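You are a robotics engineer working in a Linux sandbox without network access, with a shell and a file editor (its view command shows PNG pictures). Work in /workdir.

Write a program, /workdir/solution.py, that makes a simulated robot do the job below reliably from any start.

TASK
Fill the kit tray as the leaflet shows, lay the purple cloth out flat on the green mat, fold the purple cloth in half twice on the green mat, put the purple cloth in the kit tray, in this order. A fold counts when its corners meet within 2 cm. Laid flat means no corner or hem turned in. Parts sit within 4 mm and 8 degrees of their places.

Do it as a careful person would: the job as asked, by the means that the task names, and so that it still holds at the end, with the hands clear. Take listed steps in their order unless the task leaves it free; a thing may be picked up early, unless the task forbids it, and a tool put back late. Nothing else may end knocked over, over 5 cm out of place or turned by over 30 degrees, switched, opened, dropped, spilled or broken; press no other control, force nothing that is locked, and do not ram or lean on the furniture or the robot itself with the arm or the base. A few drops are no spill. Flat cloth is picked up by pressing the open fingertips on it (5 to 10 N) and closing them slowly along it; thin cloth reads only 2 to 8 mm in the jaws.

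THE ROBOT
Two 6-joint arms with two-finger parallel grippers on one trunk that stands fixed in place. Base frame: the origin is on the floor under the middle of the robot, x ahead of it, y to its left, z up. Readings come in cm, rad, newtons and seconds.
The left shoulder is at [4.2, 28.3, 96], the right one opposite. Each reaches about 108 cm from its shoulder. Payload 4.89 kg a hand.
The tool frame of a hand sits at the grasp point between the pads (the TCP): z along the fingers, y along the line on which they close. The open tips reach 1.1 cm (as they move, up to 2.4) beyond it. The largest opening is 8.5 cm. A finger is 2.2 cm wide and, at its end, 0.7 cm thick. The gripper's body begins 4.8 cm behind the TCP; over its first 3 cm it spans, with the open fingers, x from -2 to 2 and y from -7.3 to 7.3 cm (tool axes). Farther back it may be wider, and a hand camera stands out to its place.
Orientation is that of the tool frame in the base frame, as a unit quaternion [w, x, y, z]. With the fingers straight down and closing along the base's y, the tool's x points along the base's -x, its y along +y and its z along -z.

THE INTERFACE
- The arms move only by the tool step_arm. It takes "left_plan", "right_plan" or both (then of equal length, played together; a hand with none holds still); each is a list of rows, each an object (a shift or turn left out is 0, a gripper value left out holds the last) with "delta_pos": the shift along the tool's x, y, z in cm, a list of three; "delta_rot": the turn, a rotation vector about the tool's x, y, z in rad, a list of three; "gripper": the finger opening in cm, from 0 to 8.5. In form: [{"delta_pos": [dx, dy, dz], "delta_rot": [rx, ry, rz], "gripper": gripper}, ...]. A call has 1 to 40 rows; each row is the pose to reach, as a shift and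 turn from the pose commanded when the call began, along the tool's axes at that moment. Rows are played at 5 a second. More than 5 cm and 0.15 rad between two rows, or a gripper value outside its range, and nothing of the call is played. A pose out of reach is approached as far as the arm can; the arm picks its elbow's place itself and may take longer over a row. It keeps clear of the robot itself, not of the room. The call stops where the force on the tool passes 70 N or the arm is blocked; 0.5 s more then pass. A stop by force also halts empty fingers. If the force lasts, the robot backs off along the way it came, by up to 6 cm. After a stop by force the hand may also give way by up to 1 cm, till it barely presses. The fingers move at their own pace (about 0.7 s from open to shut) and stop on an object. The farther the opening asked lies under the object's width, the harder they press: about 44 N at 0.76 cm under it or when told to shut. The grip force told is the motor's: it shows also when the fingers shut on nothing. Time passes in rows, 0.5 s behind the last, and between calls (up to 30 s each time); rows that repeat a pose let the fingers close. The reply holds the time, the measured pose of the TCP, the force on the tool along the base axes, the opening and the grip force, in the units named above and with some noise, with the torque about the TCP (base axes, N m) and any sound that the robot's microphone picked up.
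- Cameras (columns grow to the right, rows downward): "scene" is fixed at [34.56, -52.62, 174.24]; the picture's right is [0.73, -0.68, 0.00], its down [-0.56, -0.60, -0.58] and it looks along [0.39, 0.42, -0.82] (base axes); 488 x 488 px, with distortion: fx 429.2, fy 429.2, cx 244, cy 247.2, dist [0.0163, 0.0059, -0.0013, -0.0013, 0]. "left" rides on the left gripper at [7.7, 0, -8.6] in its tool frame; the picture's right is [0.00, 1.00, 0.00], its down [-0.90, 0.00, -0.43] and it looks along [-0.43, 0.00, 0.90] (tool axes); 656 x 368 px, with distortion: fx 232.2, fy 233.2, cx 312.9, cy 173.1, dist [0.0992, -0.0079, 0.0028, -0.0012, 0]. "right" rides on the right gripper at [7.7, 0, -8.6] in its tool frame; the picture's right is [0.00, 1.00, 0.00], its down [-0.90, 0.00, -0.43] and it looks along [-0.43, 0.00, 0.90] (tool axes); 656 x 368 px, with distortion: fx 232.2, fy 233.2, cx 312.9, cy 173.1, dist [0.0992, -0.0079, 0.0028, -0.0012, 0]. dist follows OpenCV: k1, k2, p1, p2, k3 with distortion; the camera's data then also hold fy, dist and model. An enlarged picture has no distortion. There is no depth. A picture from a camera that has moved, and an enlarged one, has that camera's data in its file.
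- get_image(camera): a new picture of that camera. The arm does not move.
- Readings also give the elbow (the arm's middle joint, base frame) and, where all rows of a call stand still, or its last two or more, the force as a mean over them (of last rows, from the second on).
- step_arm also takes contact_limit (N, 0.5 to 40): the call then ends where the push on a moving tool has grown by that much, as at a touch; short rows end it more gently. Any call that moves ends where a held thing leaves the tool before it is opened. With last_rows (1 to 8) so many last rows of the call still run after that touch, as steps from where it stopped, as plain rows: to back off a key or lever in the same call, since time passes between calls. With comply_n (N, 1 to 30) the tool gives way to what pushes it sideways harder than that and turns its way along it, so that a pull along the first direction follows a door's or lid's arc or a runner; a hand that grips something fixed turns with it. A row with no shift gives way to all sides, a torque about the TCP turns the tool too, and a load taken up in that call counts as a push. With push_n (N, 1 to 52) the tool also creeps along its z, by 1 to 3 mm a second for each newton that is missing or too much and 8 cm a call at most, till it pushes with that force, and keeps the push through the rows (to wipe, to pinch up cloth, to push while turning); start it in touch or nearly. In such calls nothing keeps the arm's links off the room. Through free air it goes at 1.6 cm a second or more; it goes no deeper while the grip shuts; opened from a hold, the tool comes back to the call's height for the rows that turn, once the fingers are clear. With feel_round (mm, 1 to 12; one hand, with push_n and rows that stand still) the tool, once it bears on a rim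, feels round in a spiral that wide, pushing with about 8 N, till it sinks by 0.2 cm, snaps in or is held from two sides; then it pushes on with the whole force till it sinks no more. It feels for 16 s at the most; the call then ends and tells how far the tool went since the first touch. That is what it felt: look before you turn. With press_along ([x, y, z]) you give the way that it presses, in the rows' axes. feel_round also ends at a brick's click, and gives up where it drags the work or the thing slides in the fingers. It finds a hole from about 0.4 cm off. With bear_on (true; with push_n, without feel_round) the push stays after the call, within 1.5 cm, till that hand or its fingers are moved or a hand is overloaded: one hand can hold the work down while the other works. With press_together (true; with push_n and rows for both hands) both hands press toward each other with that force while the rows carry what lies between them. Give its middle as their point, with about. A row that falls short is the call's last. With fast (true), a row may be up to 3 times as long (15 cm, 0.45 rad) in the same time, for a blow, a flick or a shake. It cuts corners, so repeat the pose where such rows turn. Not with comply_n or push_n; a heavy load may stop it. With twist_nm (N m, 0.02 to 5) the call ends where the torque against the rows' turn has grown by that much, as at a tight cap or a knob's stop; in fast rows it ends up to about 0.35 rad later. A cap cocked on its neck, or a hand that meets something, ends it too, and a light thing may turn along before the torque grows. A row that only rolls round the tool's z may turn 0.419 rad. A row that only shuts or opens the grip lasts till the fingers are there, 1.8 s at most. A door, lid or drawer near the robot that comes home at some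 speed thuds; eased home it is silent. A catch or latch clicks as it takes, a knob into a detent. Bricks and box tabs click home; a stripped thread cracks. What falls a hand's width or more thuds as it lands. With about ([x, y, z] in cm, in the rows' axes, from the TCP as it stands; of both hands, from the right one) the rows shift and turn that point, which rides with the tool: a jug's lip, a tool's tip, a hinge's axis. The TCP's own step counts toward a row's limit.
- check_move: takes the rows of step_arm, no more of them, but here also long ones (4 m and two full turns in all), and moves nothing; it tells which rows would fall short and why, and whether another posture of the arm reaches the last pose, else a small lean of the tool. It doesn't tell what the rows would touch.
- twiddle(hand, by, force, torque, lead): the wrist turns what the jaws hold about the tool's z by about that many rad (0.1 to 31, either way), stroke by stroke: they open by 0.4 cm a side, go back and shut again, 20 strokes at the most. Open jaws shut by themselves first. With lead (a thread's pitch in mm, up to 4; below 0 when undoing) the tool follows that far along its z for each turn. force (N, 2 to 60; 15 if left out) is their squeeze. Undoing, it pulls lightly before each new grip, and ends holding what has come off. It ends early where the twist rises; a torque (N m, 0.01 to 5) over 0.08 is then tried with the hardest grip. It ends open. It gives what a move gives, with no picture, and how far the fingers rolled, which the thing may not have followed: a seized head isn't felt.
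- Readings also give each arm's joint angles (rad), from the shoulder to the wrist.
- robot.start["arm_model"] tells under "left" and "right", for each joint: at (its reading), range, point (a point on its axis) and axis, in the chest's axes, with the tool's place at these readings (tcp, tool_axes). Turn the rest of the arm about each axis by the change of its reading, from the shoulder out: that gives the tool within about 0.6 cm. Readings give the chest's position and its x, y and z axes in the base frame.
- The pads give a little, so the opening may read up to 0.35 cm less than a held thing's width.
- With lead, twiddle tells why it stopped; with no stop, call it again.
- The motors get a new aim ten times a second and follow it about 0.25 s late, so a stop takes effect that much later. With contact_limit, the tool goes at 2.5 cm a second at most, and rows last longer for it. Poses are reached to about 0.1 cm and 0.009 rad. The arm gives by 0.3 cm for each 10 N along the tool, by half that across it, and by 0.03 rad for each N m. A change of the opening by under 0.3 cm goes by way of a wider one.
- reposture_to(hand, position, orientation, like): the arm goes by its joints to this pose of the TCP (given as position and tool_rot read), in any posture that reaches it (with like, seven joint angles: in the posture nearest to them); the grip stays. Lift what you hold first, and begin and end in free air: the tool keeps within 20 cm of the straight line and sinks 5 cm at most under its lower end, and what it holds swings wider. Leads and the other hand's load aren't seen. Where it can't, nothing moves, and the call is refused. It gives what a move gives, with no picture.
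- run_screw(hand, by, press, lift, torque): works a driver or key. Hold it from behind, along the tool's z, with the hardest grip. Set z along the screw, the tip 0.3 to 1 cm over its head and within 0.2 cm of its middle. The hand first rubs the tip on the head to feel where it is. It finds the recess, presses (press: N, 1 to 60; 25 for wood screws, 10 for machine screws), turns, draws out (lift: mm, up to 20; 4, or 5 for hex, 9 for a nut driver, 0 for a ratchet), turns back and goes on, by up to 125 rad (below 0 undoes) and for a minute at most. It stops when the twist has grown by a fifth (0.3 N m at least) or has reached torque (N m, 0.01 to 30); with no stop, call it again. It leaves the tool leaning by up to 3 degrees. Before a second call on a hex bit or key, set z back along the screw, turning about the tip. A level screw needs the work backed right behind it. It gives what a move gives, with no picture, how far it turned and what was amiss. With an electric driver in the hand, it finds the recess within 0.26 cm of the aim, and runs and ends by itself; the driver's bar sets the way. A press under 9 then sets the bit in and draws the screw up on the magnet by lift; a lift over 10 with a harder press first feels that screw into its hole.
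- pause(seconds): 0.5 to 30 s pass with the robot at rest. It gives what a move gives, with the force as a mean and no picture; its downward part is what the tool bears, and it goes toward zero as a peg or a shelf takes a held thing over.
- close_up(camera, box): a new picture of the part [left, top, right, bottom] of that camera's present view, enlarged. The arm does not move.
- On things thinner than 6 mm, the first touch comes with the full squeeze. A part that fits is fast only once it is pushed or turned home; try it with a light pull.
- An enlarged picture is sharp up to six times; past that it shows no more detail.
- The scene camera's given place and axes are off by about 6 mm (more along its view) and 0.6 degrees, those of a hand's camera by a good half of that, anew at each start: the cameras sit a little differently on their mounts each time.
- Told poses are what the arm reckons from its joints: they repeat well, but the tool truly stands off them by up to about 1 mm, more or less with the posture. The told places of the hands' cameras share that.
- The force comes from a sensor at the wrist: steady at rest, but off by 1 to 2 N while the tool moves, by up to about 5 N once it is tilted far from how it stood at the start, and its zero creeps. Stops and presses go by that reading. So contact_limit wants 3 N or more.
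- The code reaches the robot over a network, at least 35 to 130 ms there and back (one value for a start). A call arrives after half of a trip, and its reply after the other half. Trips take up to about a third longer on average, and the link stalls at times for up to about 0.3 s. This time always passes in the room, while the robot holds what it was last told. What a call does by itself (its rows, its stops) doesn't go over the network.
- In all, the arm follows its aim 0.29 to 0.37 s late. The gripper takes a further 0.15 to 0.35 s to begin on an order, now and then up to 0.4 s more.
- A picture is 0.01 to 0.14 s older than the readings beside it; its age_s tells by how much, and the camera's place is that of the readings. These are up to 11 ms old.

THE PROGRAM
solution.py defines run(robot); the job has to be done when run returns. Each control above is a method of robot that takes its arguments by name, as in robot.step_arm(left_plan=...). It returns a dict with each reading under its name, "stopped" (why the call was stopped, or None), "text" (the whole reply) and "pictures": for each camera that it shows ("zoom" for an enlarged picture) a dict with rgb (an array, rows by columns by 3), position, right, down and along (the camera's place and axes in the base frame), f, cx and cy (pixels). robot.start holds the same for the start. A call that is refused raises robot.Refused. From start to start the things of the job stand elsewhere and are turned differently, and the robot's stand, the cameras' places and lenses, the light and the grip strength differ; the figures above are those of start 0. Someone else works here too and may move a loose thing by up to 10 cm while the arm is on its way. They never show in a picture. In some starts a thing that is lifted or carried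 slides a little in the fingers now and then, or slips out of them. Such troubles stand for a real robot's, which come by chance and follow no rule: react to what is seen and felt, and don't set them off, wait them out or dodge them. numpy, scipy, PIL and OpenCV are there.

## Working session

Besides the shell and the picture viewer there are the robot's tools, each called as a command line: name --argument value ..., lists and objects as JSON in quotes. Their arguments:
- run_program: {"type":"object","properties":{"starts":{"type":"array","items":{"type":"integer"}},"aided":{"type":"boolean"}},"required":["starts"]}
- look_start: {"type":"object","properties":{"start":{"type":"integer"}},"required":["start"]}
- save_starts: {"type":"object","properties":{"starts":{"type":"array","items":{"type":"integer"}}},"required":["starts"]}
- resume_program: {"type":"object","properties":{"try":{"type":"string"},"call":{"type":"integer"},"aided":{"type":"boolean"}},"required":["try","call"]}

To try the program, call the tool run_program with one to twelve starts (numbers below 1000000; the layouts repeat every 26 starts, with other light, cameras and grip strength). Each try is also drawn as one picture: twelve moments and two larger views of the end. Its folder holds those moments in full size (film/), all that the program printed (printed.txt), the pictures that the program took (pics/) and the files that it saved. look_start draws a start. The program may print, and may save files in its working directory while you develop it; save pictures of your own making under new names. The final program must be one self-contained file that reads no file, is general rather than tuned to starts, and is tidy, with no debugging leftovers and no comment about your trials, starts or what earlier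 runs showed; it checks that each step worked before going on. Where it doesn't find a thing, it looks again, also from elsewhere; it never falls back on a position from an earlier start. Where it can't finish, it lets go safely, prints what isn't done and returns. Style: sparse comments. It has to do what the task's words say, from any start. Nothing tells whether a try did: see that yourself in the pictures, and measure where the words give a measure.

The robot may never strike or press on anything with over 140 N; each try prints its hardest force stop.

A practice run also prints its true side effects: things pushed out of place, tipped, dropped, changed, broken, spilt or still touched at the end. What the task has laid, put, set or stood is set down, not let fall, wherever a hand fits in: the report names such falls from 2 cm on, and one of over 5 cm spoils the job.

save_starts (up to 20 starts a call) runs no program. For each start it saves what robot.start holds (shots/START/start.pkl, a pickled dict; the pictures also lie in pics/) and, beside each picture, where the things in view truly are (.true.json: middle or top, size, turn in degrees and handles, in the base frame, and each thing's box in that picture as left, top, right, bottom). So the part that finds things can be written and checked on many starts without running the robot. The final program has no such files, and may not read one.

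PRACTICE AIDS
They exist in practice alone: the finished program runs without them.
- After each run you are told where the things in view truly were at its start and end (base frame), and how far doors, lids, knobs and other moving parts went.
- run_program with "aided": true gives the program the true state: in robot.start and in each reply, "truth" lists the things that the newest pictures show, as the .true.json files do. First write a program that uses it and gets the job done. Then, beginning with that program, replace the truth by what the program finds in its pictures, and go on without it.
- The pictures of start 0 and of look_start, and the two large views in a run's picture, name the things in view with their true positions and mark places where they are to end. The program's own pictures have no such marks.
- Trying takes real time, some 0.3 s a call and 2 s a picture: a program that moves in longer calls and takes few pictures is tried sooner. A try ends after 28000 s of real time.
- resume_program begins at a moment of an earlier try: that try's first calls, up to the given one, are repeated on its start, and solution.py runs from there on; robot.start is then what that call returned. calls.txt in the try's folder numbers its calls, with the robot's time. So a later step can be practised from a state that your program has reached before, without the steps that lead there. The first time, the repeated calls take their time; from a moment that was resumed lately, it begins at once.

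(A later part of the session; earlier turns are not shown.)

run_program --starts '[103,104,105,106,107,108,109,110,111,112,113,114]'

```text
start 103: the program ran to its end; ended at 591 s after 331 calls; force stops 0; side effects: none; picture: runs/064_start103/film.png
truly, at the start (base frame, cm): kit tray middle [85.3, -16.8, 75.8], turned 177.0 degrees; foam block middle [88.1, -37.2, 76.1], turned 0.0 degrees; blue spray bottle middle [74.0, -44.1, 78.8], turned 128.0 degrees; green refill bottle middle [91.7, -45.4, 78.1], turned -66.0 degrees; yellow swab tube middle [73.8, -34.8, 77.6], turned 16.0 degrees; red lens brush middle [79.2, -50.5, 77.9], turned -142.0 degrees; purple cloth middle [94.0, 36.6, 75.7], its own corners [[85.3, 42.3, 74.3], [92.8, 37.0, 74.1], [95.7, 22.5, 75.4], [101.7, 47.6, 74.1]], 34% lying open; green mat top [86.5, 11.5, 74.2], turned -90.0 degrees; kit tray top [85.5, -13.8, 74.5], turned 177.0 degrees
truly, at the end (base frame, cm): kit tray middle [85.4, -16.5, 75.8], turned 178.0 degrees; foam block middle [84.9, -27.4, 76.5], turned 178.0 degrees; blue spray bottle middle [92.5, -27.7, 80.9], turned 127.0 degrees; green refill bottle middle [87.1, -27.5, 80.2], turned -65.0 degrees; yellow swab tube middle [81.9, -27.4, 79.6], turned 16.0 degrees; red lens brush middle [77.1, -27.1, 80.0], turned -137.0 degrees; purple cloth middle [85.4, -12.8, 74.9], its own corners [[78.1, -19.9, 75.3], [78.2, -19.5, 74.6], [79.2, -19.8, 74.6], [78.0, -19.5, 75.4]], 26% lying open; green mat top [86.5, 11.5, 74.2], turned -90.0 degrees; kit tray top [85.5, -13.5, 74.5], turned 178.0 degrees
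Done.

start 104: the program ran to its end; ended at 761 s after 399 calls; force stops 0; side effects: none; picture: runs/064_start104/film.png
truly, at the start (base frame, cm): kit tray middle [83.1, -19.6, 75.7], turned -91.0 degrees; foam block middle [73.5, -35.4, 76.1], turned 2.0 degrees; blue spray bottle middle [75.7, -44.5, 78.8], turned -178.0 degrees; green refill bottle middle [88.0, -56.2, 78.1], turned -105.0 degrees; yellow swab tube middle [83.8, -49.5, 77.6], turned -94.0 degrees; red lens brush middle [93.0, -35.1, 77.9], turned -154.0 degrees; purple cloth middle [89.0, 36.3, 76.1], its own corners [[81.7, 40.1, 74.2], [86.6, 35.3, 74.1], [83.1, 32.3, 75.7], [95.0, 47.4, 74.1]], 24% lying open; green mat top [81.5, 11.5, 74.2], turned -90.0 degrees; kit tray top [80.1, -19.5, 74.3], turned -91.0 degrees
truly, at the end (base frame, cm): kit tray middle [83.1, -19.5, 75.7], turned -92.0 degrees; foam block middle [93.9, -19.8, 76.5], turned -92.0 degrees; blue spray bottle middle [94.2, -12.3, 80.8], turned -88.0 degrees; green refill bottle middle [94.1, -17.7, 80.1], turned -11.0 degrees; yellow swab tube middle [93.8, -22.8, 79.6], turned 0.0 degrees; red lens brush middle [93.7, -27.6, 79.9], turned -80.0 degrees; purple cloth middle [81.1, -19.7, 74.8], its own corners [[74.3, -12.4, 75.7], [74.3, -13.1, 74.7], [74.5, -12.1, 74.8], [74.5, -12.5, 75.0]], 26% lying open; green mat top [81.5, 11.5, 74.2], turned -90.0 degrees; kit tray top [80.1, -19.4, 74.3], turned -92.0 degrees
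Done.

start 105: the program ran to its end; ended at 744 s after 400 calls; force stops 0; side effects: none; picture: runs/064_start105/film.png
truly, at the start (base frame, cm): kit tray middle [84.0, -23.0, 75.9], turned 103.0 degrees; foam block middle [75.9, -53.7, 76.1], turned -15.0 degrees; blue spray bottle middle [70.3, -44.0, 78.8], turned 166.0 degrees; green refill bottle middle [101.4, -51.1, 78.1], turned -144.0 degrees; yellow swab tube middle [84.5, -68.3, 77.6], turned 148.0 degrees; red lens brush middle [84.6, -73.8, 77.9], turned 101.0 degrees; purple cloth middle [80.1, 20.7, 76.0], its own corners [[74.2, 27.6, 74.7], [78.9, 19.8, 74.1], [74.9, 18.1, 74.6], [88.0, 29.6, 74.1]], 24% lying open; green mat top [81.5, -3.5, 74.2], turned -90.0 degrees; kit tray top [87.0, -22.3, 74.5], turned 103.0 degrees
truly, at the end (base frame, cm): kit tray middle [83.9, -23.0, 75.9], turned 103.0 degrees; foam block middle [73.4, -25.4, 76.6], turned 103.0 degrees; blue spray bottle middle [75.2, -32.8, 80.9], turned 91.0 degrees; green refill bottle middle [73.9, -27.6, 80.3], turned 142.0 degrees; yellow swab tube middle [72.7, -22.6, 79.8], turned -90.0 degrees; red lens brush middle [71.6, -17.9, 80.2], turned -109.0 degrees; purple cloth middle [87.8, -22.1, 75.0], its own corners [[79.9, -16.4, 75.2], [79.6, -16.3, 75.6], [79.1, -18.3, 74.8], [79.4, -17.0, 75.2]], 27% lying open; green mat top [81.5, -3.5, 74.2], turned -90.0 degrees; kit tray top [86.9, -22.3, 74.5], turned 103.0 degrees
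Done.

start 106: the program ran to its end; ended at 1150 s after 589 calls; force stops 0; side effects: none; picture: runs/064_start106/film.png
truly, at the start (base frame, cm): kit tray middle [82.8, -11.1, 75.9], turned 114.0 degrees; foam block middle [89.3, -39.9, 76.1], turned -180.0 degrees; blue spray bottle middle [64.7, -46.7, 78.8], turned -10.0 degrees; green refill bottle middle [84.7, -47.3, 78.1], turned 45.0 degrees; yellow swab tube middle [72.6, -38.9, 77.6], turned 111.0 degrees; red lens brush middle [71.8, -51.4, 77.9], turned 143.0 degrees; purple cloth middle [85.3, 40.8, 76.1], its own corners [[79.4, 48.3, 74.1], [83.7, 41.5, 74.1], [80.3, 36.9, 74.1], [96.7, 46.6, 74.1]], 28% lying open; green mat top [81.5, 11.5, 74.2], turned -90.0 degrees; kit tray top [85.5, -9.9, 74.5], turned 114.0 degrees
truly, at the end (base frame, cm): kit tray middle [82.9, -11.2, 75.9], turned 113.0 degrees; foam block middle [72.9, -15.4, 76.6], turned 114.0 degrees; blue spray bottle middle [76.0, -22.4, 80.9], turned -72.0 degrees; green refill bottle middle [73.8, -17.4, 80.2], turned -18.0 degrees; yellow swab tube middle [71.7, -12.7, 79.7], turned -139.0 degrees; red lens brush middle [69.7, -8.3, 80.1], turned -96.0 degrees; purple cloth middle [86.5, -9.6, 75.0], its own corners [[77.1, -5.9, 75.1], [77.5, -6.2, 74.7], [77.1, -7.2, 74.7], [77.4, -5.7, 75.3]], 27% lying open; green mat top [81.5, 11.5, 74.2], turned -90.0 degrees; kit tray top [85.6, -10.0, 74.5], turned 113.0 degrees
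Done.

start 107: the program ran to its end; ended at 1190 s after 623 calls; force stops 0; side effects: none; picture: runs/064_start107/film.png
truly, at the start (base frame, cm): kit tray middle [78.3, -19.9, 75.9], turned -177.0 degrees; foam block middle [84.3, -50.6, 76.1], turned -13.0 degrees; blue spray bottle middle [83.4, -61.7, 78.8], turned 119.0 degrees; green refill bottle middle [66.2, -38.6, 78.1], turned -152.0 degrees; yellow swab tube middle [65.2, -49.9, 77.6], turned -24.0 degrees; red lens brush middle [65.6, -54.4, 77.9], turned 0.0 degrees; purple cloth middle [85.3, 29.1, 76.4], its own corners [[80.3, 36.3, 74.8], [83.4, 28.4, 74.1], [78.7, 25.5, 74.1], [93.6, 36.0, 74.1]], 22% lying open; green mat top [81.5, 1.5, 74.2], turned -90.0 degrees; kit tray top [78.1, -16.9, 74.5], turned -177.0 degrees
truly, at the end (base frame, cm): kit tray middle [78.2, -19.9, 75.9], turned -177.0 degrees; foam block middle [78.7, -30.8, 76.5], turned -177.0 degrees; blue spray bottle middle [86.2, -30.5, 80.9], turned 136.0 degrees; green refill bottle middle [80.8, -30.8, 80.2], turned -152.0 degrees; yellow swab tube middle [75.7, -31.0, 79.6], turned 30.0 degrees; red lens brush middle [70.9, -31.3, 80.0], turned 15.0 degrees; purple cloth middle [77.9, -15.9, 75.0], its own corners [[72.4, -23.7, 74.6], [70.9, -23.1, 74.9], [70.8, -23.3, 74.7], [71.5, -23.1, 74.6]], 27% lying open; green mat top [81.5, 1.5, 74.2], turned -90.0 degrees; kit tray top [78.0, -16.8, 74.5], turned -177.0 degrees
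Done.

start 108: the program ran to its end; ended at 684 s after 382 calls; force stops 0; side effects: none; picture: runs/064_start108/film.png
truly, at the start (base frame, cm): kit tray middle [80.1, -14.8, 75.9], turned 177.0 degrees; foam block middle [77.0, -37.9, 76.1], turned 173.0 degrees; blue spray bottle middle [95.4, -39.1, 78.8], turned -38.0 degrees; green refill bottle middle [81.2, -46.7, 78.1], turned -132.0 degrees; yellow swab tube middle [90.1, -48.1, 77.6], turned -105.0 degrees; red lens brush middle [77.9, -61.6, 77.9], turned -10.0 degrees; purple cloth middle [83.8, 37.0, 76.1], its own corners [[77.3, 44.8, 74.9], [81.2, 37.3, 74.2], [80.7, 23.9, 74.4], [93.5, 45.4, 74.1]], 33% lying open; green mat top [81.5, 6.5, 74.2], turned -90.0 degrees; kit tray top [80.2, -11.8, 74.5], turned 177.0 degrees
truly, at the end (base frame, cm): kit tray middle [80.1, -14.7, 75.9], turned 177.0 degrees; foam block middle [79.5, -25.5, 76.5], turned 177.0 degrees; blue spray bottle middle [87.0, -26.0, 80.9], turned -43.0 degrees; green refill bottle middle [81.6, -25.6, 80.2], turned -132.0 degrees; yellow swab tube middle [76.4, -25.4, 79.6], turned -105.0 degrees; red lens brush middle [71.6, -25.1, 80.0], turned 3.0 degrees; purple cloth middle [80.0, -11.0, 75.0], its own corners [[73.8, -18.3, 74.8], [72.9, -17.8, 74.9], [72.4, -17.8, 74.9], [72.3, -17.5, 75.3]], 26% lying open; green mat top [81.5, 6.5, 74.2], turned -90.0 degrees; kit tray top [80.2, -11.7, 74.5], turned 177.0 degrees
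Done.

start 109: the program ran to its end; ended at 711 s after 365 calls; force stops 0; side effects: none; picture: runs/064_start109/film.png
truly, at the start (base frame, cm): kit tray middle [81.2, -8.5, 75.9], turned 110.0 degrees; foam block middle [86.5, -37.7, 76.1], turned 3.0 degrees; blue spray bottle middle [92.5, -46.3, 78.8], turned 159.0 degrees; green refill bottle middle [77.7, -29.2, 78.1], turned 95.0 degrees; yellow swab tube middle [81.2, -50.4, 77.6], turned 124.0 degrees; red lens brush middle [72.6, -40.9, 77.9], turned 169.0 degrees; purple cloth middle [80.6, 42.7, 76.3], its own corners [[73.4, 48.2, 75.6], [75.3, 42.5, 74.1], [74.2, 38.2, 74.4], [89.7, 49.6, 74.1]], 23% lying open; green mat top [81.5, 11.5, 74.2], turned -90.0 degrees; kit tray top [84.0, -7.4, 74.5], turned 110.0 degrees
truly, at the end (base frame, cm): kit tray middle [81.2, -8.5, 75.9], turned 111.0 degrees; foam block middle [71.0, -12.4, 76.6], turned 111.0 degrees; blue spray bottle middle [73.7, -19.6, 80.9], turned 99.0 degrees; green refill bottle middle [71.9, -14.6, 80.3], turned -168.0 degrees; yellow swab tube middle [70.0, -9.6, 79.8], turned -119.0 degrees; red lens brush middle [68.2, -5.2, 80.2], turned -81.0 degrees; purple cloth middle [84.6, -6.5, 75.0], its own corners [[75.3, -2.0, 75.2], [75.8, -2.6, 74.7], [75.7, -3.2, 74.7], [75.7, -1.9, 75.6]], 26% lying open; green mat top [81.5, 11.5, 74.2], turned -90.0 degrees; kit tray top [84.0, -7.4, 74.5], turned 111.0 degrees
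Done.

start 110: the program ran to its end; ended at 2754 s after 1391 calls; force stops 0; side effects: none; picture: runs/064_start110/film.png
truly, at the start (base frame, cm): kit tray middle [81.6, -23.1, 75.8], turned 176.0 degrees; foam block middle [87.8, -43.1, 76.1], turned 3.0 degrees; blue spray bottle middle [79.2, -61.3, 78.8], turned -107.0 degrees; green refill bottle middle [69.6, -61.9, 78.1], turned -154.0 degrees; yellow swab tube middle [96.4, -51.5, 77.6], turned 51.0 degrees; red lens brush middle [70.1, -43.1, 77.9], turned 143.0 degrees; purple cloth middle [89.6, 30.1, 75.9], its own corners [[83.3, 38.3, 74.5], [86.3, 30.3, 74.2], [91.4, 15.2, 74.3], [96.9, 39.3, 74.1]], 35% lying open; green mat top [81.5, 1.5, 74.2], turned -90.0 degrees; kit tray top [81.8, -20.1, 74.5], turned 176.0 degrees
truly, at the end (base frame, cm): kit tray middle [81.7, -23.2, 75.8], turned 177.0 degrees; foam block middle [81.1, -34.1, 76.5], turned 176.0 degrees; blue spray bottle middle [88.6, -34.7, 80.9], turned -96.0 degrees; green refill bottle middle [83.2, -34.4, 80.2], turned -146.0 degrees; yellow swab tube middle [78.1, -33.9, 79.6], turned 51.0 degrees; red lens brush middle [73.3, -33.6, 80.0], turned 141.0 degrees; purple cloth middle [81.9, -19.6, 75.0], its own corners [[74.2, -26.1, 76.0], [74.8, -25.2, 75.8], [74.4, -26.3, 74.6], [77.1, -24.9, 74.9]], 26% lying open; green mat top [81.5, 1.5, 74.2], turned -90.0 degrees; kit tray top [81.9, -20.2, 74.5], turned 177.0 degrees
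Done.

start 111: the program ran to its end; ended at 166 s after 102 calls; force stops 0; side effects: none; picture: runs/064_start111/film.png
truly, at the start (base frame, cm): kit tray middle [84.6, -15.1, 75.8], turned 99.0 degrees; foam block middle [85.0, -50.7, 76.1], turned -173.0 degrees; blue spray bottle middle [85.1, -41.9, 78.8], turned -165.0 degrees; green refill bottle middle [99.0, -45.8, 78.1], turned -97.0 degrees; yellow swab tube middle [68.6, -37.4, 77.6], turned 116.0 degrees; red lens brush middle [74.1, -33.8, 77.9], turned 97.0 degrees; purple cloth middle [89.3, 40.3, 76.0], its own corners [[79.8, 43.7, 75.5], [86.9, 40.0, 74.1], [91.4, 32.9, 76.5], [90.5, 51.9, 74.1]], 31% lying open; green mat top [81.5, 11.5, 74.2], turned -90.0 degrees; kit tray top [87.5, -14.6, 74.5], turned 99.0 degrees
truly, at the end (base frame, cm): kit tray middle [84.6, -15.1, 75.8], turned 99.0 degrees; foam block middle [73.8, -16.7, 76.6], turned 99.0 degrees; blue spray bottle middle [73.6, -29.5, 75.5], turned -94.0 degrees; green refill bottle middle [99.0, -45.8, 78.1], turned -97.0 degrees; yellow swab tube middle [68.6, -37.4, 77.6], turned 116.0 degrees; red lens brush middle [74.1, -33.8, 77.9], turned 97.0 degrees; purple cloth middle [89.3, 40.3, 76.0], its own corners [[79.8, 43.7, 75.5], [86.9, 40.0, 74.1], [91.4, 32.9, 76.5], [90.5, 51.9, 74.1]], 31% lying open; green mat top [81.5, 11.5, 74.2], turned -90.0 degrees; kit tray top [87.5, -14.6, 74.5], turned 99.0 degrees
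Stopped: no way was found to take the blue spray bottle.
Not done: fill the kit tray; lay the cloth flat, fold it twice and put it in the tray; put the tray back and look it over.

start 112: the program ran to its end; ended at 636 s after 347 calls; force stops 0; side effects: none; picture: runs/064_start112/film.png
truly, at the start (base frame, cm): kit tray middle [92.2, -25.0, 75.9], turned 104.0 degrees; foam block middle [88.5, -46.4, 76.1], turned 8.0 degrees; blue spray bottle middle [71.2, -57.0, 78.8], turned 175.0 degrees; green refill bottle middle [86.2, -57.2, 78.1], turned -169.0 degrees; yellow swab tube middle [91.9, -56.3, 77.6], turned 34.0 degrees; red lens brush middle [79.8, -65.7, 77.9], turned 72.0 degrees; purple cloth middle [85.7, 20.6, 76.2], its own corners [[79.9, 28.3, 74.5], [84.4, 20.2, 74.1], [81.9, 18.2, 78.8], [92.7, 29.0, 74.1]], 25% lying open; green mat top [86.5, -3.5, 74.2], turned -90.0 degrees; kit tray top [95.1, -24.2, 74.5], turned 104.0 degrees
truly, at the end (base frame, cm): kit tray middle [92.2, -25.0, 75.9], turned 105.0 degrees; foam block middle [81.7, -27.7, 76.6], turned 104.0 degrees; blue spray bottle middle [83.5, -35.1, 80.9], turned 113.0 degrees; green refill bottle middle [82.2, -29.8, 80.3], turned 127.0 degrees; yellow swab tube middle [81.0, -24.8, 79.8], turned -32.0 degrees; red lens brush middle [79.8, -20.2, 80.2], turned -165.0 degrees; purple cloth middle [96.0, -24.1, 75.0], its own corners [[87.3, -19.0, 74.9], [87.8, -19.1, 76.0], [87.4, -20.0, 74.7], [87.6, -19.3, 74.7]], 26% lying open; green mat top [86.5, -3.5, 74.2], turned -90.0 degrees; kit tray top [95.1, -24.2, 74.5], turned 105.0 degrees
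Done.

start 113: the program ran to its end; ended at 1989 s after 998 calls; force stops 0; side effects: none; picture: runs/064_start113/film.png
truly, at the start (base frame, cm): kit tray middle [86.0, -27.0, 75.9], turned 146.0 degrees; foam block middle [108.1, -55.8, 76.1], turned -23.0 degrees; blue spray bottle middle [86.4, -73.0, 78.8], turned -39.0 degrees; green refill bottle middle [88.2, -66.2, 78.1], turned -16.0 degrees; yellow swab tube middle [88.2, -49.9, 77.6], turned 122.0 degrees; red lens brush middle [79.5, -66.4, 77.9], turned 105.0 degrees; purple cloth middle [83.0, 25.0, 76.0], its own corners [[74.5, 29.1, 74.8], [81.5, 23.7, 74.1], [80.1, 18.2, 74.1], [87.7, 35.8, 74.1]], 25% lying open; green mat top [86.5, -3.5, 74.2], turned -90.0 degrees; kit tray top [87.7, -24.5, 74.5], turned 146.0 degrees
truly, at the end (base frame, cm): kit tray middle [86.0, -26.9, 75.9], turned 146.0 degrees; foam block middle [80.1, -35.9, 76.6], turned 146.0 degrees; blue spray bottle middle [86.4, -40.2, 80.9], turned -17.0 degrees; green refill bottle middle [81.8, -37.2, 80.2], turned -33.0 degrees; yellow swab tube middle [77.5, -34.3, 79.7], turned 93.0 degrees; red lens brush middle [73.7, -31.7, 80.1], turned 90.0 degrees; purple cloth middle [88.2, -23.6, 75.0], its own corners [[78.4, -25.4, 76.1], [78.8, -25.3, 75.9], [78.2, -25.6, 75.0], [79.3, -26.1, 74.6]], 27% lying open; green mat top [86.5, -3.5, 74.2], turned -90.0 degrees; kit tray top [87.7, -24.4, 74.5], turned 146.0 degrees
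Done.

start 114: the program ran to its end; ended at 857 s after 474 calls; force stops 0; side effects: none; picture: runs/064_start114/film.png
truly, at the start (base frame, cm): kit tray middle [80.8, -15.5, 75.8], turned -90.0 degrees; foam block middle [94.9, -37.6, 76.1], turned -14.0 degrees; blue spray bottle middle [65.8, -41.1, 78.8], turned 95.0 degrees; green refill bottle middle [84.2, -49.4, 78.1], turned 51.0 degrees; yellow swab tube middle [75.4, -43.2, 77.6], turned 45.0 degrees; red lens brush middle [97.1, -49.8, 77.9], turned -92.0 degrees; purple cloth middle [82.0, 40.8, 75.8], its own corners [[75.2, 48.7, 74.1], [77.3, 40.8, 74.2], [76.8, 35.0, 75.6], [93.9, 48.7, 74.1]], 31% lying open; green mat top [81.5, 11.5, 74.2], turned -90.0 degrees; kit tray top [77.8, -15.5, 74.4], turned -90.0 degrees
truly, at the end (base frame, cm): kit tray middle [80.8, -15.4, 75.8], turned -90.0 degrees; foam block middle [91.7, -15.4, 76.6], turned -90.0 degrees; blue spray bottle middle [91.7, -7.9, 81.0], turned -176.0 degrees; green refill bottle middle [91.7, -13.2, 80.3], turned 146.0 degrees; yellow swab tube middle [91.7, -18.5, 79.7], turned 135.0 degrees; red lens brush middle [91.7, -23.2, 80.0], turned 3.0 degrees; purple cloth middle [78.3, -15.2, 74.9], its own corners [[71.5, -7.9, 75.7], [71.3, -9.3, 74.7], [71.5, -7.6, 74.7], [71.5, -7.8, 75.4]], 26% lying open; green mat top [81.5, 11.5, 74.2], turned -90.0 degrees; kit tray top [77.8, -15.4, 74.4], turned -90.0 degrees
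Done.
```

View /workdir/runs/064_start111/film.png

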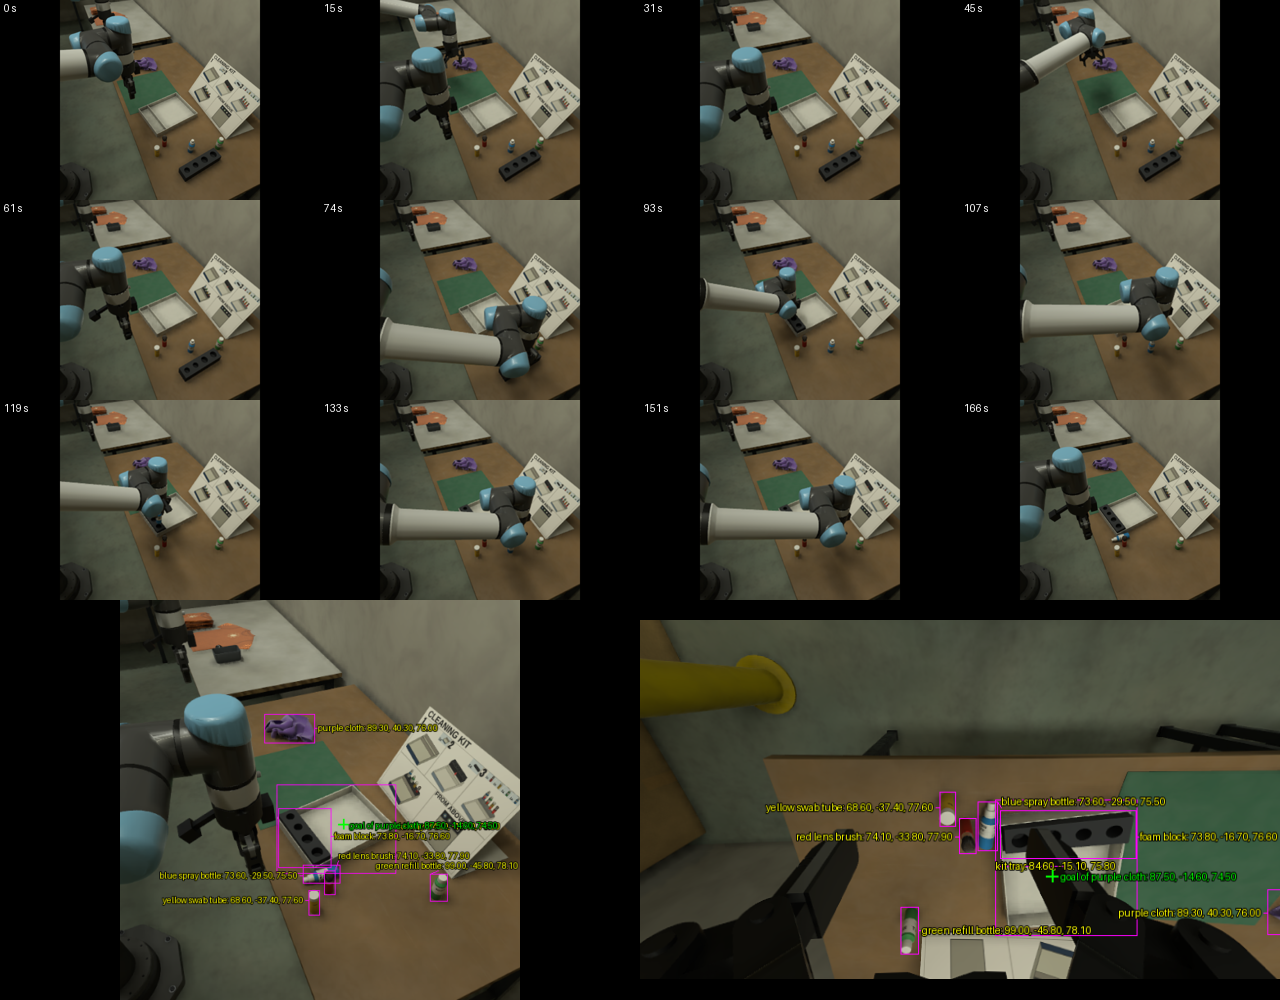

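```bash
cd /workdir; tail -45 runs/064_start111/calls.txt | cut -c1-220; ls runs/064_start111/pics | tail -30; ls runs/064_start111
```

```text
58 100.1 s close_up
59 101.3 s step_arm
60 101.4 s close_up
61 104.5 s step_arm
62 104.5 s get_image
63 106.9 s step_arm
64 107.9 s step_arm
65 107.9 s close_up
66 108.8 s step_arm
67 112.6 s step_arm
68 112.6 s close_up
69 114.1 s step_arm
70 115.7 s step_arm
71 119.3 s step_arm
72 121.0 s step_arm
73 121.0 s close_up
74 122.0 s step_arm
75 125.7 s step_arm
76 129.3 s step_arm
77 130.6 s step_arm
78 132.0 s step_arm
79 133.4 s step_arm
80 134.2 s step_arm
81 136.3 s step_arm
82 136.3 s get_image
83 139.5 s step_arm
84 139.5 s get_image
85 141.9 s step_arm
86 142.9 s step_arm
87 143.0 s close_up
88 143.8 s step_arm
89 147.6 s step_arm
90 147.6 s close_up
91 149.1 s step_arm
92 150.7 s step_arm
93 153.7 s step_arm
94 154.5 s step_arm
95 157.1 s pause
96 159.5 s step_arm
97 159.5 s get_image
98 161.6 s step_arm
99 161.7 s get_image
100 162.9 s step_arm
101 163.7 s step_arm
102 165.5 s step_arm
055_zoom.json
055_zoom.png
061_zoom.json
061_zoom.png
066_zoom.json
066_zoom.png
072_zoom.json
072_zoom.png
074_zoom.json
074_zoom.png
076_right.json
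076_right.png
080_zoom.json
080_zoom.png
084_zoom.json
084_zoom.png
090_zoom.json
090_zoom.png
101_right.json
101_right.png
103_right.json
103_right.png
107_zoom.json
107_zoom.png
110_zoom.json
110_zoom.png
119_right.json
119_right.png
121_right.json
121_right.png
calls.txt
film
film.png
pics
printed.txt
solution.py
```

```bash
cd /workdir && grep -v '#DBG' src/cloth_see.py; grep -n "gains" src/*.py | head -20; cat tmp/t44.py; cat runs/064_start110/pics/$(ls runs/064_start110/pics | grep zoom.json | tail -8 | head -1)
```

```text
def purple_mask(rgb):
    r, g, b = np.moveaxis(smooth(rgb) + 4, -1, 0)
    mask = cv2.morphologyEx(((b > 1.19 * g) & (r > g) & (b - g > 8)).astype(np.uint8), cv2.MORPH_OPEN, np.ones((3, 3), np.uint8))
    return cv2.morphologyEx(mask, cv2.MORPH_CLOSE, np.ones((3, 3), np.uint8))


class Outline:
    """The cloth's outline on the table, counter-clockwise, with its salient points."""

    def __init__(self, points):
        if cv2.contourArea(points.astype(np.float32), oriented=True) < 0:
            points = points[::-1]
        run = np.concatenate([[0], np.cumsum(np.linalg.norm(np.diff(points, axis=0, append=points[:1]), axis=1))])
        even = np.arange(0, run[-1], 0.1)
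        self.points = np.column_stack([np.interp(even, run[:-1], points[:, k], period=run[-1]) for k in (0, 1)])
        contour = self.points.astype(np.float32)
        moments = cv2.moments(contour)
        self.area = moments["m00"]
        self.centre = np.array([moments["m10"], moments["m01"]]) / self.area
        self.tips = self.find_tips()

    def find_tips(self):
        def sides(span):
            back, ahead = np.roll(self.points, span, 0) - self.points, np.roll(self.points, -span, 0) - self.points
            return np.arctan2(ahead[:, 1], ahead[:, 0]), np.arctan2(back[:, 1], back[:, 0])

        def opening(span):
            ahead, back = sides(span)
            return (back - ahead) % (2 * np.pi)

        wide, close = opening(40), opening(12)
        sharp = 0.6 * wide + 0.4 * close
        tips = []
        for i in np.flatnonzero((sharp == minimum_filter1d(sharp, 71, mode="wrap")) & (sharp < 2.65)):
            tips.append(SimpleNamespace(index=i, point=self.points[i], angle=wide[i], close=close[i], inward=heading(sides(40)[0][i] + wide[i] / 2)[:2]))
        return tips

    def between(self, first, second):
        """How far the outline from one tip to the next lies outside their chord, point by point."""
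        part = np.roll(self.points, -first.index, 0)[:(second.index - first.index) % len(self.points)]
        along = unit(second.point - first.point)
        return (part - first.point) @ np.array([along[1], -along[0]])

    def straight_run(self, tip, way):
        """A place shortly before the end of the straight side that leaves a tip, or None if it is short."""
        order = (tip.index + way * np.arange(min(320, len(self.points) // 2))) % len(self.points)
        part, count = self.points[order], 30
        for count in range(30, len(part), 5):
            along = unit(part[count] - part[10])
            if np.abs((part[10:count] - part[10]) @ np.array([along[1], -along[0]])).max() > 0.8:
                break
        if count < 160:
            return None
        along = way * unit(part[count - 25] - part[count - 60])
        return SimpleNamespace(index=order[count - 35], point=part[count - 35], inward=np.array([-along[1], along[0]]))

    def inside(self, point):
        return cv2.pointPolygonTest(self.points.astype(np.float32), (float(point[0]), float(point[1])), True)

    def quad(self):
        """Corners of the four straight sides that fit best, and the outline's largest step off them."""
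        corners = cv2.boxPoints(cv2.minAreaRect(self.points.astype(np.float32))).astype(float)
        if cv2.contourArea(corners.astype(np.float32), oriented=True) < 0:
            corners = corners[::-1]
        for _ in range(3):
            along = np.array([unit(v) for v in np.roll(corners, -1, 0) - corners])
            off = np.abs(np.einsum("nkj,kj->nk", self.points[:, None] - corners, along[:, ::-1] * [1, -1]))
            lines = []
            for k in range(4):
                near = self.points[off.argmin(1) == k]
                if len(near) < 20:
                    return corners, np.inf
                lines.append(cv2.fitLine(near.astype(np.float32), cv2.DIST_HUBER, 0.2, 0.01, 0.01).ravel().astype(float))
            for k in range(4):
                a, b = lines[k - 1], lines[k]
                steps = np.linalg.lstsq(np.column_stack([a[:2], -b[:2]]), b[2:] - a[2:], rcond=None)[0]
                corners[k] = a[2:] + steps[0] * a[:2]
        return corners, off.min(1).max()

    def sides(self):
        corners = self.quad()[0]
        return np.linalg.norm(corners - np.roll(corners, 1, 0), axis=1)

    def flaws(self):
        """For each corner of the quad, how far the outline near it strays from the straight sides, or how blunt it is."""
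        corners = self.quad()[0]
        across = np.array([unit(v) for v in np.roll(corners, -1, 0) - corners])[:, ::-1] * [1, -1]
        off = np.abs(np.einsum("nkj,kj->nk", self.points[:, None] - corners, across)).min(1)
        apart = np.linalg.norm(self.points[:, None] - corners, axis=-1)
        tips = [self.points.take(i + np.array([-10, 0, 10]), 0, mode="wrap") for i in (self.points @ (corners - self.centre).T).argmax(0)]
        blunt = [np.arccos(np.clip(unit(before - tip) @ unit(after - tip), -1, 1)) - np.pi / 2 for before, tip, after in tips]
        return np.array([max(off[apart.argmin(1) == k].max(initial=0), 0.7 * apart[:, k].min(), blunt[k]) for k in range(4)])


def darkest_line(outline, level):
    """How dark a line a raised or turned-back layer draws well inside the outline."""
    grid = Map(outline.points.min(0) - 1, outline.points.max(0) + 1, 0.1)
    blue = smooth(grid.seen(outline.camera, level)[0][..., 2], 0.8)
    mask = cv2.fillPoly(np.zeros(blue.shape, np.uint8), [np.round((outline.points - grid.points[0, 0])[:, ::-1] / grid.step).astype(np.int32)], 1)
    inner = cv2.distanceTransform(mask, cv2.DIST_L2, 5) * grid.step > 0.9
    dark = cv2.morphologyEx(blue, cv2.MORPH_BLACKHAT, cv2.getStructuringElement(cv2.MORPH_ELLIPSE, (15, 15)))
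    return np.sort(dark[inner])[-15] / np.median(blue[inner])


def cloth_outline(camera, level):
    mask = purple_mask(camera.rgb)
    contours = cv2.findContours(mask, cv2.RETR_EXTERNAL, cv2.CHAIN_APPROX_NONE)[0]
    if not contours:
        return None
    pixels = max(contours, key=cv2.contourArea)[:, 0].astype(float)
    if len(pixels) < 60:
        return None
    outline = Outline(camera.on_level(gaussian_filter1d(pixels, 1.2, axis=0, mode="wrap"), level)[:, :2])
    outline.camera = camera
    return outline if outline.area > 30 else None
src/base.py:89:    def __init__(self, picture, gains=1.0):
src/base.py:90:        self.rgb = (picture["rgb"] * gains).astype(np.float32)
src/base.py:200:        self.gains, self.fixes, self.mounts = {hand: np.ones(3) for hand in HANDS}, {hand: np.zeros(6) for hand in HANDS}, {}
src/base.py:281:        camera = Camera(self.last["pictures"][hand], self.gains[hand])
src/base.py:293:        return Camera(self.last["pictures"]["zoom"], self.gains[hand]).fixed(self.fixes[hand])
src/dbg.py:73:    pickle.dump((b.gains, b.fixes, kit.mat.foot, kit.mat.axes, kit.edge, {n: (p.foot, p.axes) for n, p in kit.places.items()}, (kit.home.foot, kit.home.axes)), open('state.pkl', 'wb'))
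src/see.py:12:    """Red and blue against green, as logarithms, and green itself."""
src/see.py:209:            gains = white_balance(camera.rgb)
src/see.py:210:            body.gains[hand], camera.image = body.gains[hand] * gains, (camera.image * gains).astype(np.float32)
src/t_cloth.py:13:        pickle.dump((b.gains, b.fixes, mat.foot, mat.axes, edge, {n: (p.foot, p.axes) for n, p in kit.places.items()}, (kit.home.foot, kit.home.axes)), open('state.pkl', 'wb'))
src/t_resume.py:10:    b.gains, b.fixes, foot, axes, edge, places, home = pickle.load(open(f'/workdir/runs/{d}/state.pkl', 'rb'))
src/t_resume.py:11:    pickle.dump((b.gains, b.fixes, foot, axes, edge, places, home), open('state.pkl', 'wb'))
import sys; sys.path.insert(0,'/workdir/tmp')
from t37 import *
run=sys.argv[1]; ims=[]
for s in sys.argv[3:]:
    L=all_looks('runs/%s_start%s'%(run,s))
    for k in L:
        if k.area>float(sys.argv[2]):
            im=view(k,19,0.1); f=k.o.flaws()
            cv2.putText(im,str(np.round(f,1)),(4,372),0,0.55,(255,255,255),1); ims.append(im)
print(len(ims)); grid(ims[:30],6,300,'/workdir/tmp/m.png',0.75)
{"position": [61.77, 1.24, 124.77], "right": [0.0006, 1.0, 0.0025], "down": [0.8997, -0.0016, 0.4365], "along": [0.4365, 0.002, -0.8997], "f": 583.1, "cx": 314.2, "cy": 258.8, "age_s": 0.098}
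```

```bash
cd /workdir && sed -n 1,60p src/see.py; grep -n "def survey" -A40 src/find.py; nproc
```

```text
MAT_SIZE = np.array([36.0, 36.0, 0.2])
TABLE_RGB = np.array([122.0, 100.0, 70.0])


def smooth(rgb, sigma=1.0):
    return cv2.GaussianBlur(rgb.astype(np.float32), (0, 0), sigma)


def tints(rgb):
    """Red and blue against green, as logarithms, and green itself."""
    r, g, b = np.moveaxis(np.asarray(rgb, float) + 4, -1, 0)
    return np.log(r / g), np.log(b / g), g


def is_mat(rgb):
    red, blue, _ = tints(rgb)
    return (red < -0.22) & (blue < -0.08) & (blue > -0.55)


def is_table(rgb):
    red, blue, _ = tints(rgb)
    return (red > 0.04) & (red < 0.42) & (blue < -0.17) & (blue > -0.62)


def white_balance(rgb):
    """Gains that give the table, the commonest warm colour straight below, its usual colour."""
    height, width = rgb.shape[:2]
    image = smooth(rgb[:height // 2], 2)
    red, blue, _ = tints(image)
    below = [tint[height // 4:, width // 6:-width // 6].ravel() for tint in (red, blue)]
    counts, reds, blues = np.histogram2d(*below, 60, [[-0.1, 0.6], [-0.8, 0.0]], weights=np.clip(below[0] - below[1] - 0.2, 0, 0.3))
    i, j = np.unravel_index(smooth(counts, 2).argmax(), counts.shape)
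    table = np.hypot(red - reds[i], blue - blues[j]) < 0.1
    return TABLE_RGB / np.median(image[table], 0) if table.sum() > 500 else np.ones(3)


def sample(image, pixels):
    pixels = np.clip(pixels, -9, 9999).astype(np.float32)
    return cv2.remap(image, pixels[..., 0], pixels[..., 1], cv2.INTER_LINEAR, borderValue=(np.nan,) * 3)


def colours_at(camera, points):
    """The colours at points, and whether each is in view past the open fingers."""
    colours, local = sample(camera.image, camera.project(points)), (points - camera.position) @ camera.axes
    across, down = np.abs(local[..., 0]) / np.maximum(local[..., 2], 1e-3), local[..., 1] / np.maximum(local[..., 2], 1e-3)
    free = (down < 0.14) | ((across < 0.3) & (down < 0.6)) | (across > 0.3 + 1.75 * down)
    return np.nan_to_num(colours), free & np.isfinite(colours).all(-1) & (across < 1.5)


class Place:
    """Where a thing is: the middle of its foot and its axes, or for a level thing its yaw."""

    def __init__(self, foot, axes=0.0):
        self.foot, self.axes = np.array(foot, float), axes if np.ndim(axes) else turn(axes * UP)
        self.yaw, self.upright = angle_of(self.axes[:, 0]), self.axes[2, 2] > 0.7

    def __call__(self, points):
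        return self.foot + np.asarray(points, float) @ self.axes.T
2
```

```bash
cd /workdir && sed -n 85,135p src/base.py; sed -n 195,225p src/see.py; cat tmp/t37.py | head -60; ls runs/064_start110/pics | head -20
```

```text
    """A step of the job cannot be done."""


class Camera:
    def __init__(self, picture, gains=1.0):
        self.rgb = (picture["rgb"] * gains).astype(np.float32)
        self.position = np.array(picture["position"], float)
        self.axes = np.column_stack([picture["right"], picture["down"], picture["along"]]).astype(float)
        self.matrix = np.array([[picture["f"], 0, picture["cx"]], [0, picture.get("fy", picture["f"]), picture["cy"]], [0, 0, 1.0]])
        self.dist = np.array(picture.get("dist", np.zeros(5)), float)
        self.image = cv2.GaussianBlur(self.rgb, (0, 0), 0.8)

    def fixed(self, fix):
        """The same picture from a camera shifted and turned along its own axes."""
        camera = copy(self)
        camera.position, camera.axes = self.position + self.axes @ fix[:3], self.axes @ turn(fix[3:])
        return camera

    def project(self, points):
        local = (np.asarray(points, float) - self.position) @ self.axes
        depth = np.maximum(local[..., 2], 1e-3)
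        x, y = local[..., 0] / depth, local[..., 1] / depth
        if self.dist.any():
            k1, k2, p1, p2, k3 = self.dist
            r2 = np.minimum(x * x + y * y, 4.0)
            gain = 1 + r2 * (k1 + r2 * (k2 + r2 * k3))
            x, y = x * gain + 2 * p1 * x * y + p2 * (r2 + 2 * x * x), y * gain + p1 * (r2 + 2 * y * y) + 2 * p2 * x * y
        return np.stack([x * self.matrix[0, 0] + self.matrix[0, 2], y * self.matrix[1, 1] + self.matrix[1, 2]], -1)

    def rays(self, pixels):
        pixels = np.asarray(pixels, float)
        flat = cv2.undistortPoints(pixels.reshape(-1, 1, 2), self.matrix, self.dist).reshape(-1, 2)
        rays = np.column_stack([flat, np.ones(len(flat))]) @ self.axes.T
        return (rays / np.linalg.norm(rays, axis=1, keepdims=True)).reshape(pixels.shape[:-1] + (3,))

    def on_level(self, pixels, z):
        rays = self.rays(pixels)
        return self.position + rays * ((z - self.position[2]) / np.minimum(rays[..., 2:], -1e-3))


class Reach:
    """Where an arm's links lie and what it reaches with its elbow up, from the arm's model."""

    def __init__(self, model, chest):
        points = np.array(model["point"]) + chest
        across = np.array(model["axis"][1])
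        flat = points - np.outer((points - points[0]) @ across, across)
        wrist = points[5] + np.dot(points[6] - points[5], model["axis"][5]) * np.array(model["axis"][5])
        self.base = points[0]
        self.offset = (wrist - self.base) @ across
        self.upper, self.fore = np.linalg.norm(flat[3] - flat[1]), np.linalg.norm(flat[4] - flat[3])
    image, free = strip.seen(camera, mat.foot[2])
    floor = (free & ~is_table(image) & ~is_mat(image)).mean(1) > 0.6
    floor = np.convolve(floor, np.ones(8), "full")[:len(floor)] == 8
    return strip.points[np.flatnonzero(floor)[-1] + 1, 0, 0] if floor[:-1].any() and not floor[-1] else mat.foot[0] - MAT_SIZE[0] / 2


def survey(body):
    """Find the mat and the table's edge, and learn each hand camera's colour cast and its error on its mount."""
    mat = None
    for x, y in ((66, 22), (72, 8), (66, 36)):
        body.move({hand: [((x, y - 50 * (hand == "right"), 120), down_pose(0, 0.1), 8.5)] for hand in HANDS}, speed=24)
        views = []
        for hand in HANDS:
            camera = body.picture(hand)
            gains = white_balance(camera.rgb)
            body.gains[hand], camera.image = body.gains[hand] * gains, (camera.image * gains).astype(np.float32)
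            views.append((hand, camera))
        mat = guess_mat(views[0][1]) or guess_mat(views[1][1])
        if mat is not None:
            break
    if mat is None:
        raise Stuck("the green mat was not found")
    body.go("right", REST["right"], down_pose(), speed=24)
    for hand in HANDS:
        for x, y, z, yaw, lean in ((-12, 2, 36, 0, 0.1), (-8, 0, 24, 1.4, 0), (-8, 0, 24, -1.4, 0), (-4, 0, 20, 0, 0.55), (-16, 0, 18, -0.4, -0.3), (-6, 0, 26, -2.3, 0.2)):
            body.go(hand, mat.foot + [x, OUTWARD[hand] * y, z], down_pose(OUTWARD[hand] * yaw, lean), speed=24)
            views.append((hand, body.picture(hand)))
        body.go(hand, REST[hand], down_pose(), speed=24)
    mat, body.fixes = calibrate(views, mat)
    if mat.count < 300 or mat.error > 1.0:
        raise Stuck("the mat's edges were not made out")
import sys; sys.path.insert(0,'/workdir/tmp')
from t30 import *
import pickle
def all_looks(d):
    out,zs=looks(d)
    if not os.path.exists(d+'/state.pkl'): return []
    acts=[]
    for l in open(d+'/log.txt'):
        if re.match(r'\[ *\d+\| *(\d+)\] (look|in tray|edge|turned) \[\[',l): acts.append('')
        elif acts:
            if ' laid double' in l: acts[-1]='FOLD'
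            elif ' laid over' in l: acts[-1]='FOLD2'
            elif '] laid' in l: acts[-1]={'1':'+','-1':'-'}[l.split('laid ')[1].split()[0]]+('W' if 'True' in l else 'n')
            elif '] slid' in l: acts[-1]='s'
            elif l.startswith('   op '): acts[-1]=l.split()[1]
    gains,fixes,foot,*_=pickle.load(open(d+'/state.pkl','rb')); level=foot[2]+0.2
    zs=zs[-len(out)-8:]; i=0; res=[]
    for k,a in zip(out,acts):
        k.act=a
        for n in range(i,len(zs)):
            f=zs[n][0]; hand='left' if os.path.exists(f.replace(os.path.basename(f),'%03d_left.png'%(int(os.path.basename(f).split('_')[0])-1))) else 'right'
            c=Camera(pic(f),gains[hand]).fixed(fixes[hand]); o=cloth_outline(c,level+0.1)
            if o is not None and abs(o.area-k.area)<1.6:
                i=n+1; k.cam,k.o,k.level=c,o,level; res.append(k); break
    return res
def errors(k):
    q=k.o.quad()[0]; out=[]
    for j in range(4):
        c=k.own[np.argmin(np.linalg.norm(k.own[:,:2]-q[j],axis=1))]; out.append((np.linalg.norm(c[:2]-q[j]),c[2]-74.3))
    return np.array(out)
def view(k,half=19,step=0.1,centre=None):
    centre=k.o.centre if centre is None else centre
    im=ortho(k.cam,centre,half,step,k.level+0.1)
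    f=lambda p:(int((centre[1]+half-p[1])/step),int((centre[0]+half-p[0])/step))
    for p in k.own: cv2.circle(im,f(p),5,(255,255,0),1)
    cv2.putText(im,f"{k.d.split('start')[1]} t{k.t} a{k.area} {k.act}",(4,16),0,0.55,(255,255,0),1)
    return im
if __name__=='__main__':
    ims=[]
    for run in sys.argv[1:]:
      for d in sorted(glob.glob('runs/%s_start*'%run),key=lambda d:int(d.split('start')[1])):
        L=all_looks(d)
        for k,nx in zip(L,L[1:]):
            if k.act=='FOLD':
                e=errors(k); print(d[5:],k.t,k.area,'err',np.round(e[:,0],1),'z',np.round(e[:,1],1),'flaws',np.round(k.o.flaws(),2),'shade',np.round(corner_shades(k.cam,k.o,k.level+0.1),2),'line %.2f'%darkest_line(k.o,k.level+0.1),'-> %.1f'%pairs(nx.own[:,:2])[0])
                if run==sys.argv[1]: ims.append(view(k))
    grid(ims,4,400,'/workdir/tmp/m.png',0.75)
000_left.json
000_left.png
000_right.json
000_right.png
000_scene.json
000_scene.png
002_left.json
002_left.png
003_right.json
003_right.png
007_left.json
007_left.png
010_left.json
010_left.png
013_left.json
013_left.png
015_left.json
015_left.png
018_left.json
018_left.png
```

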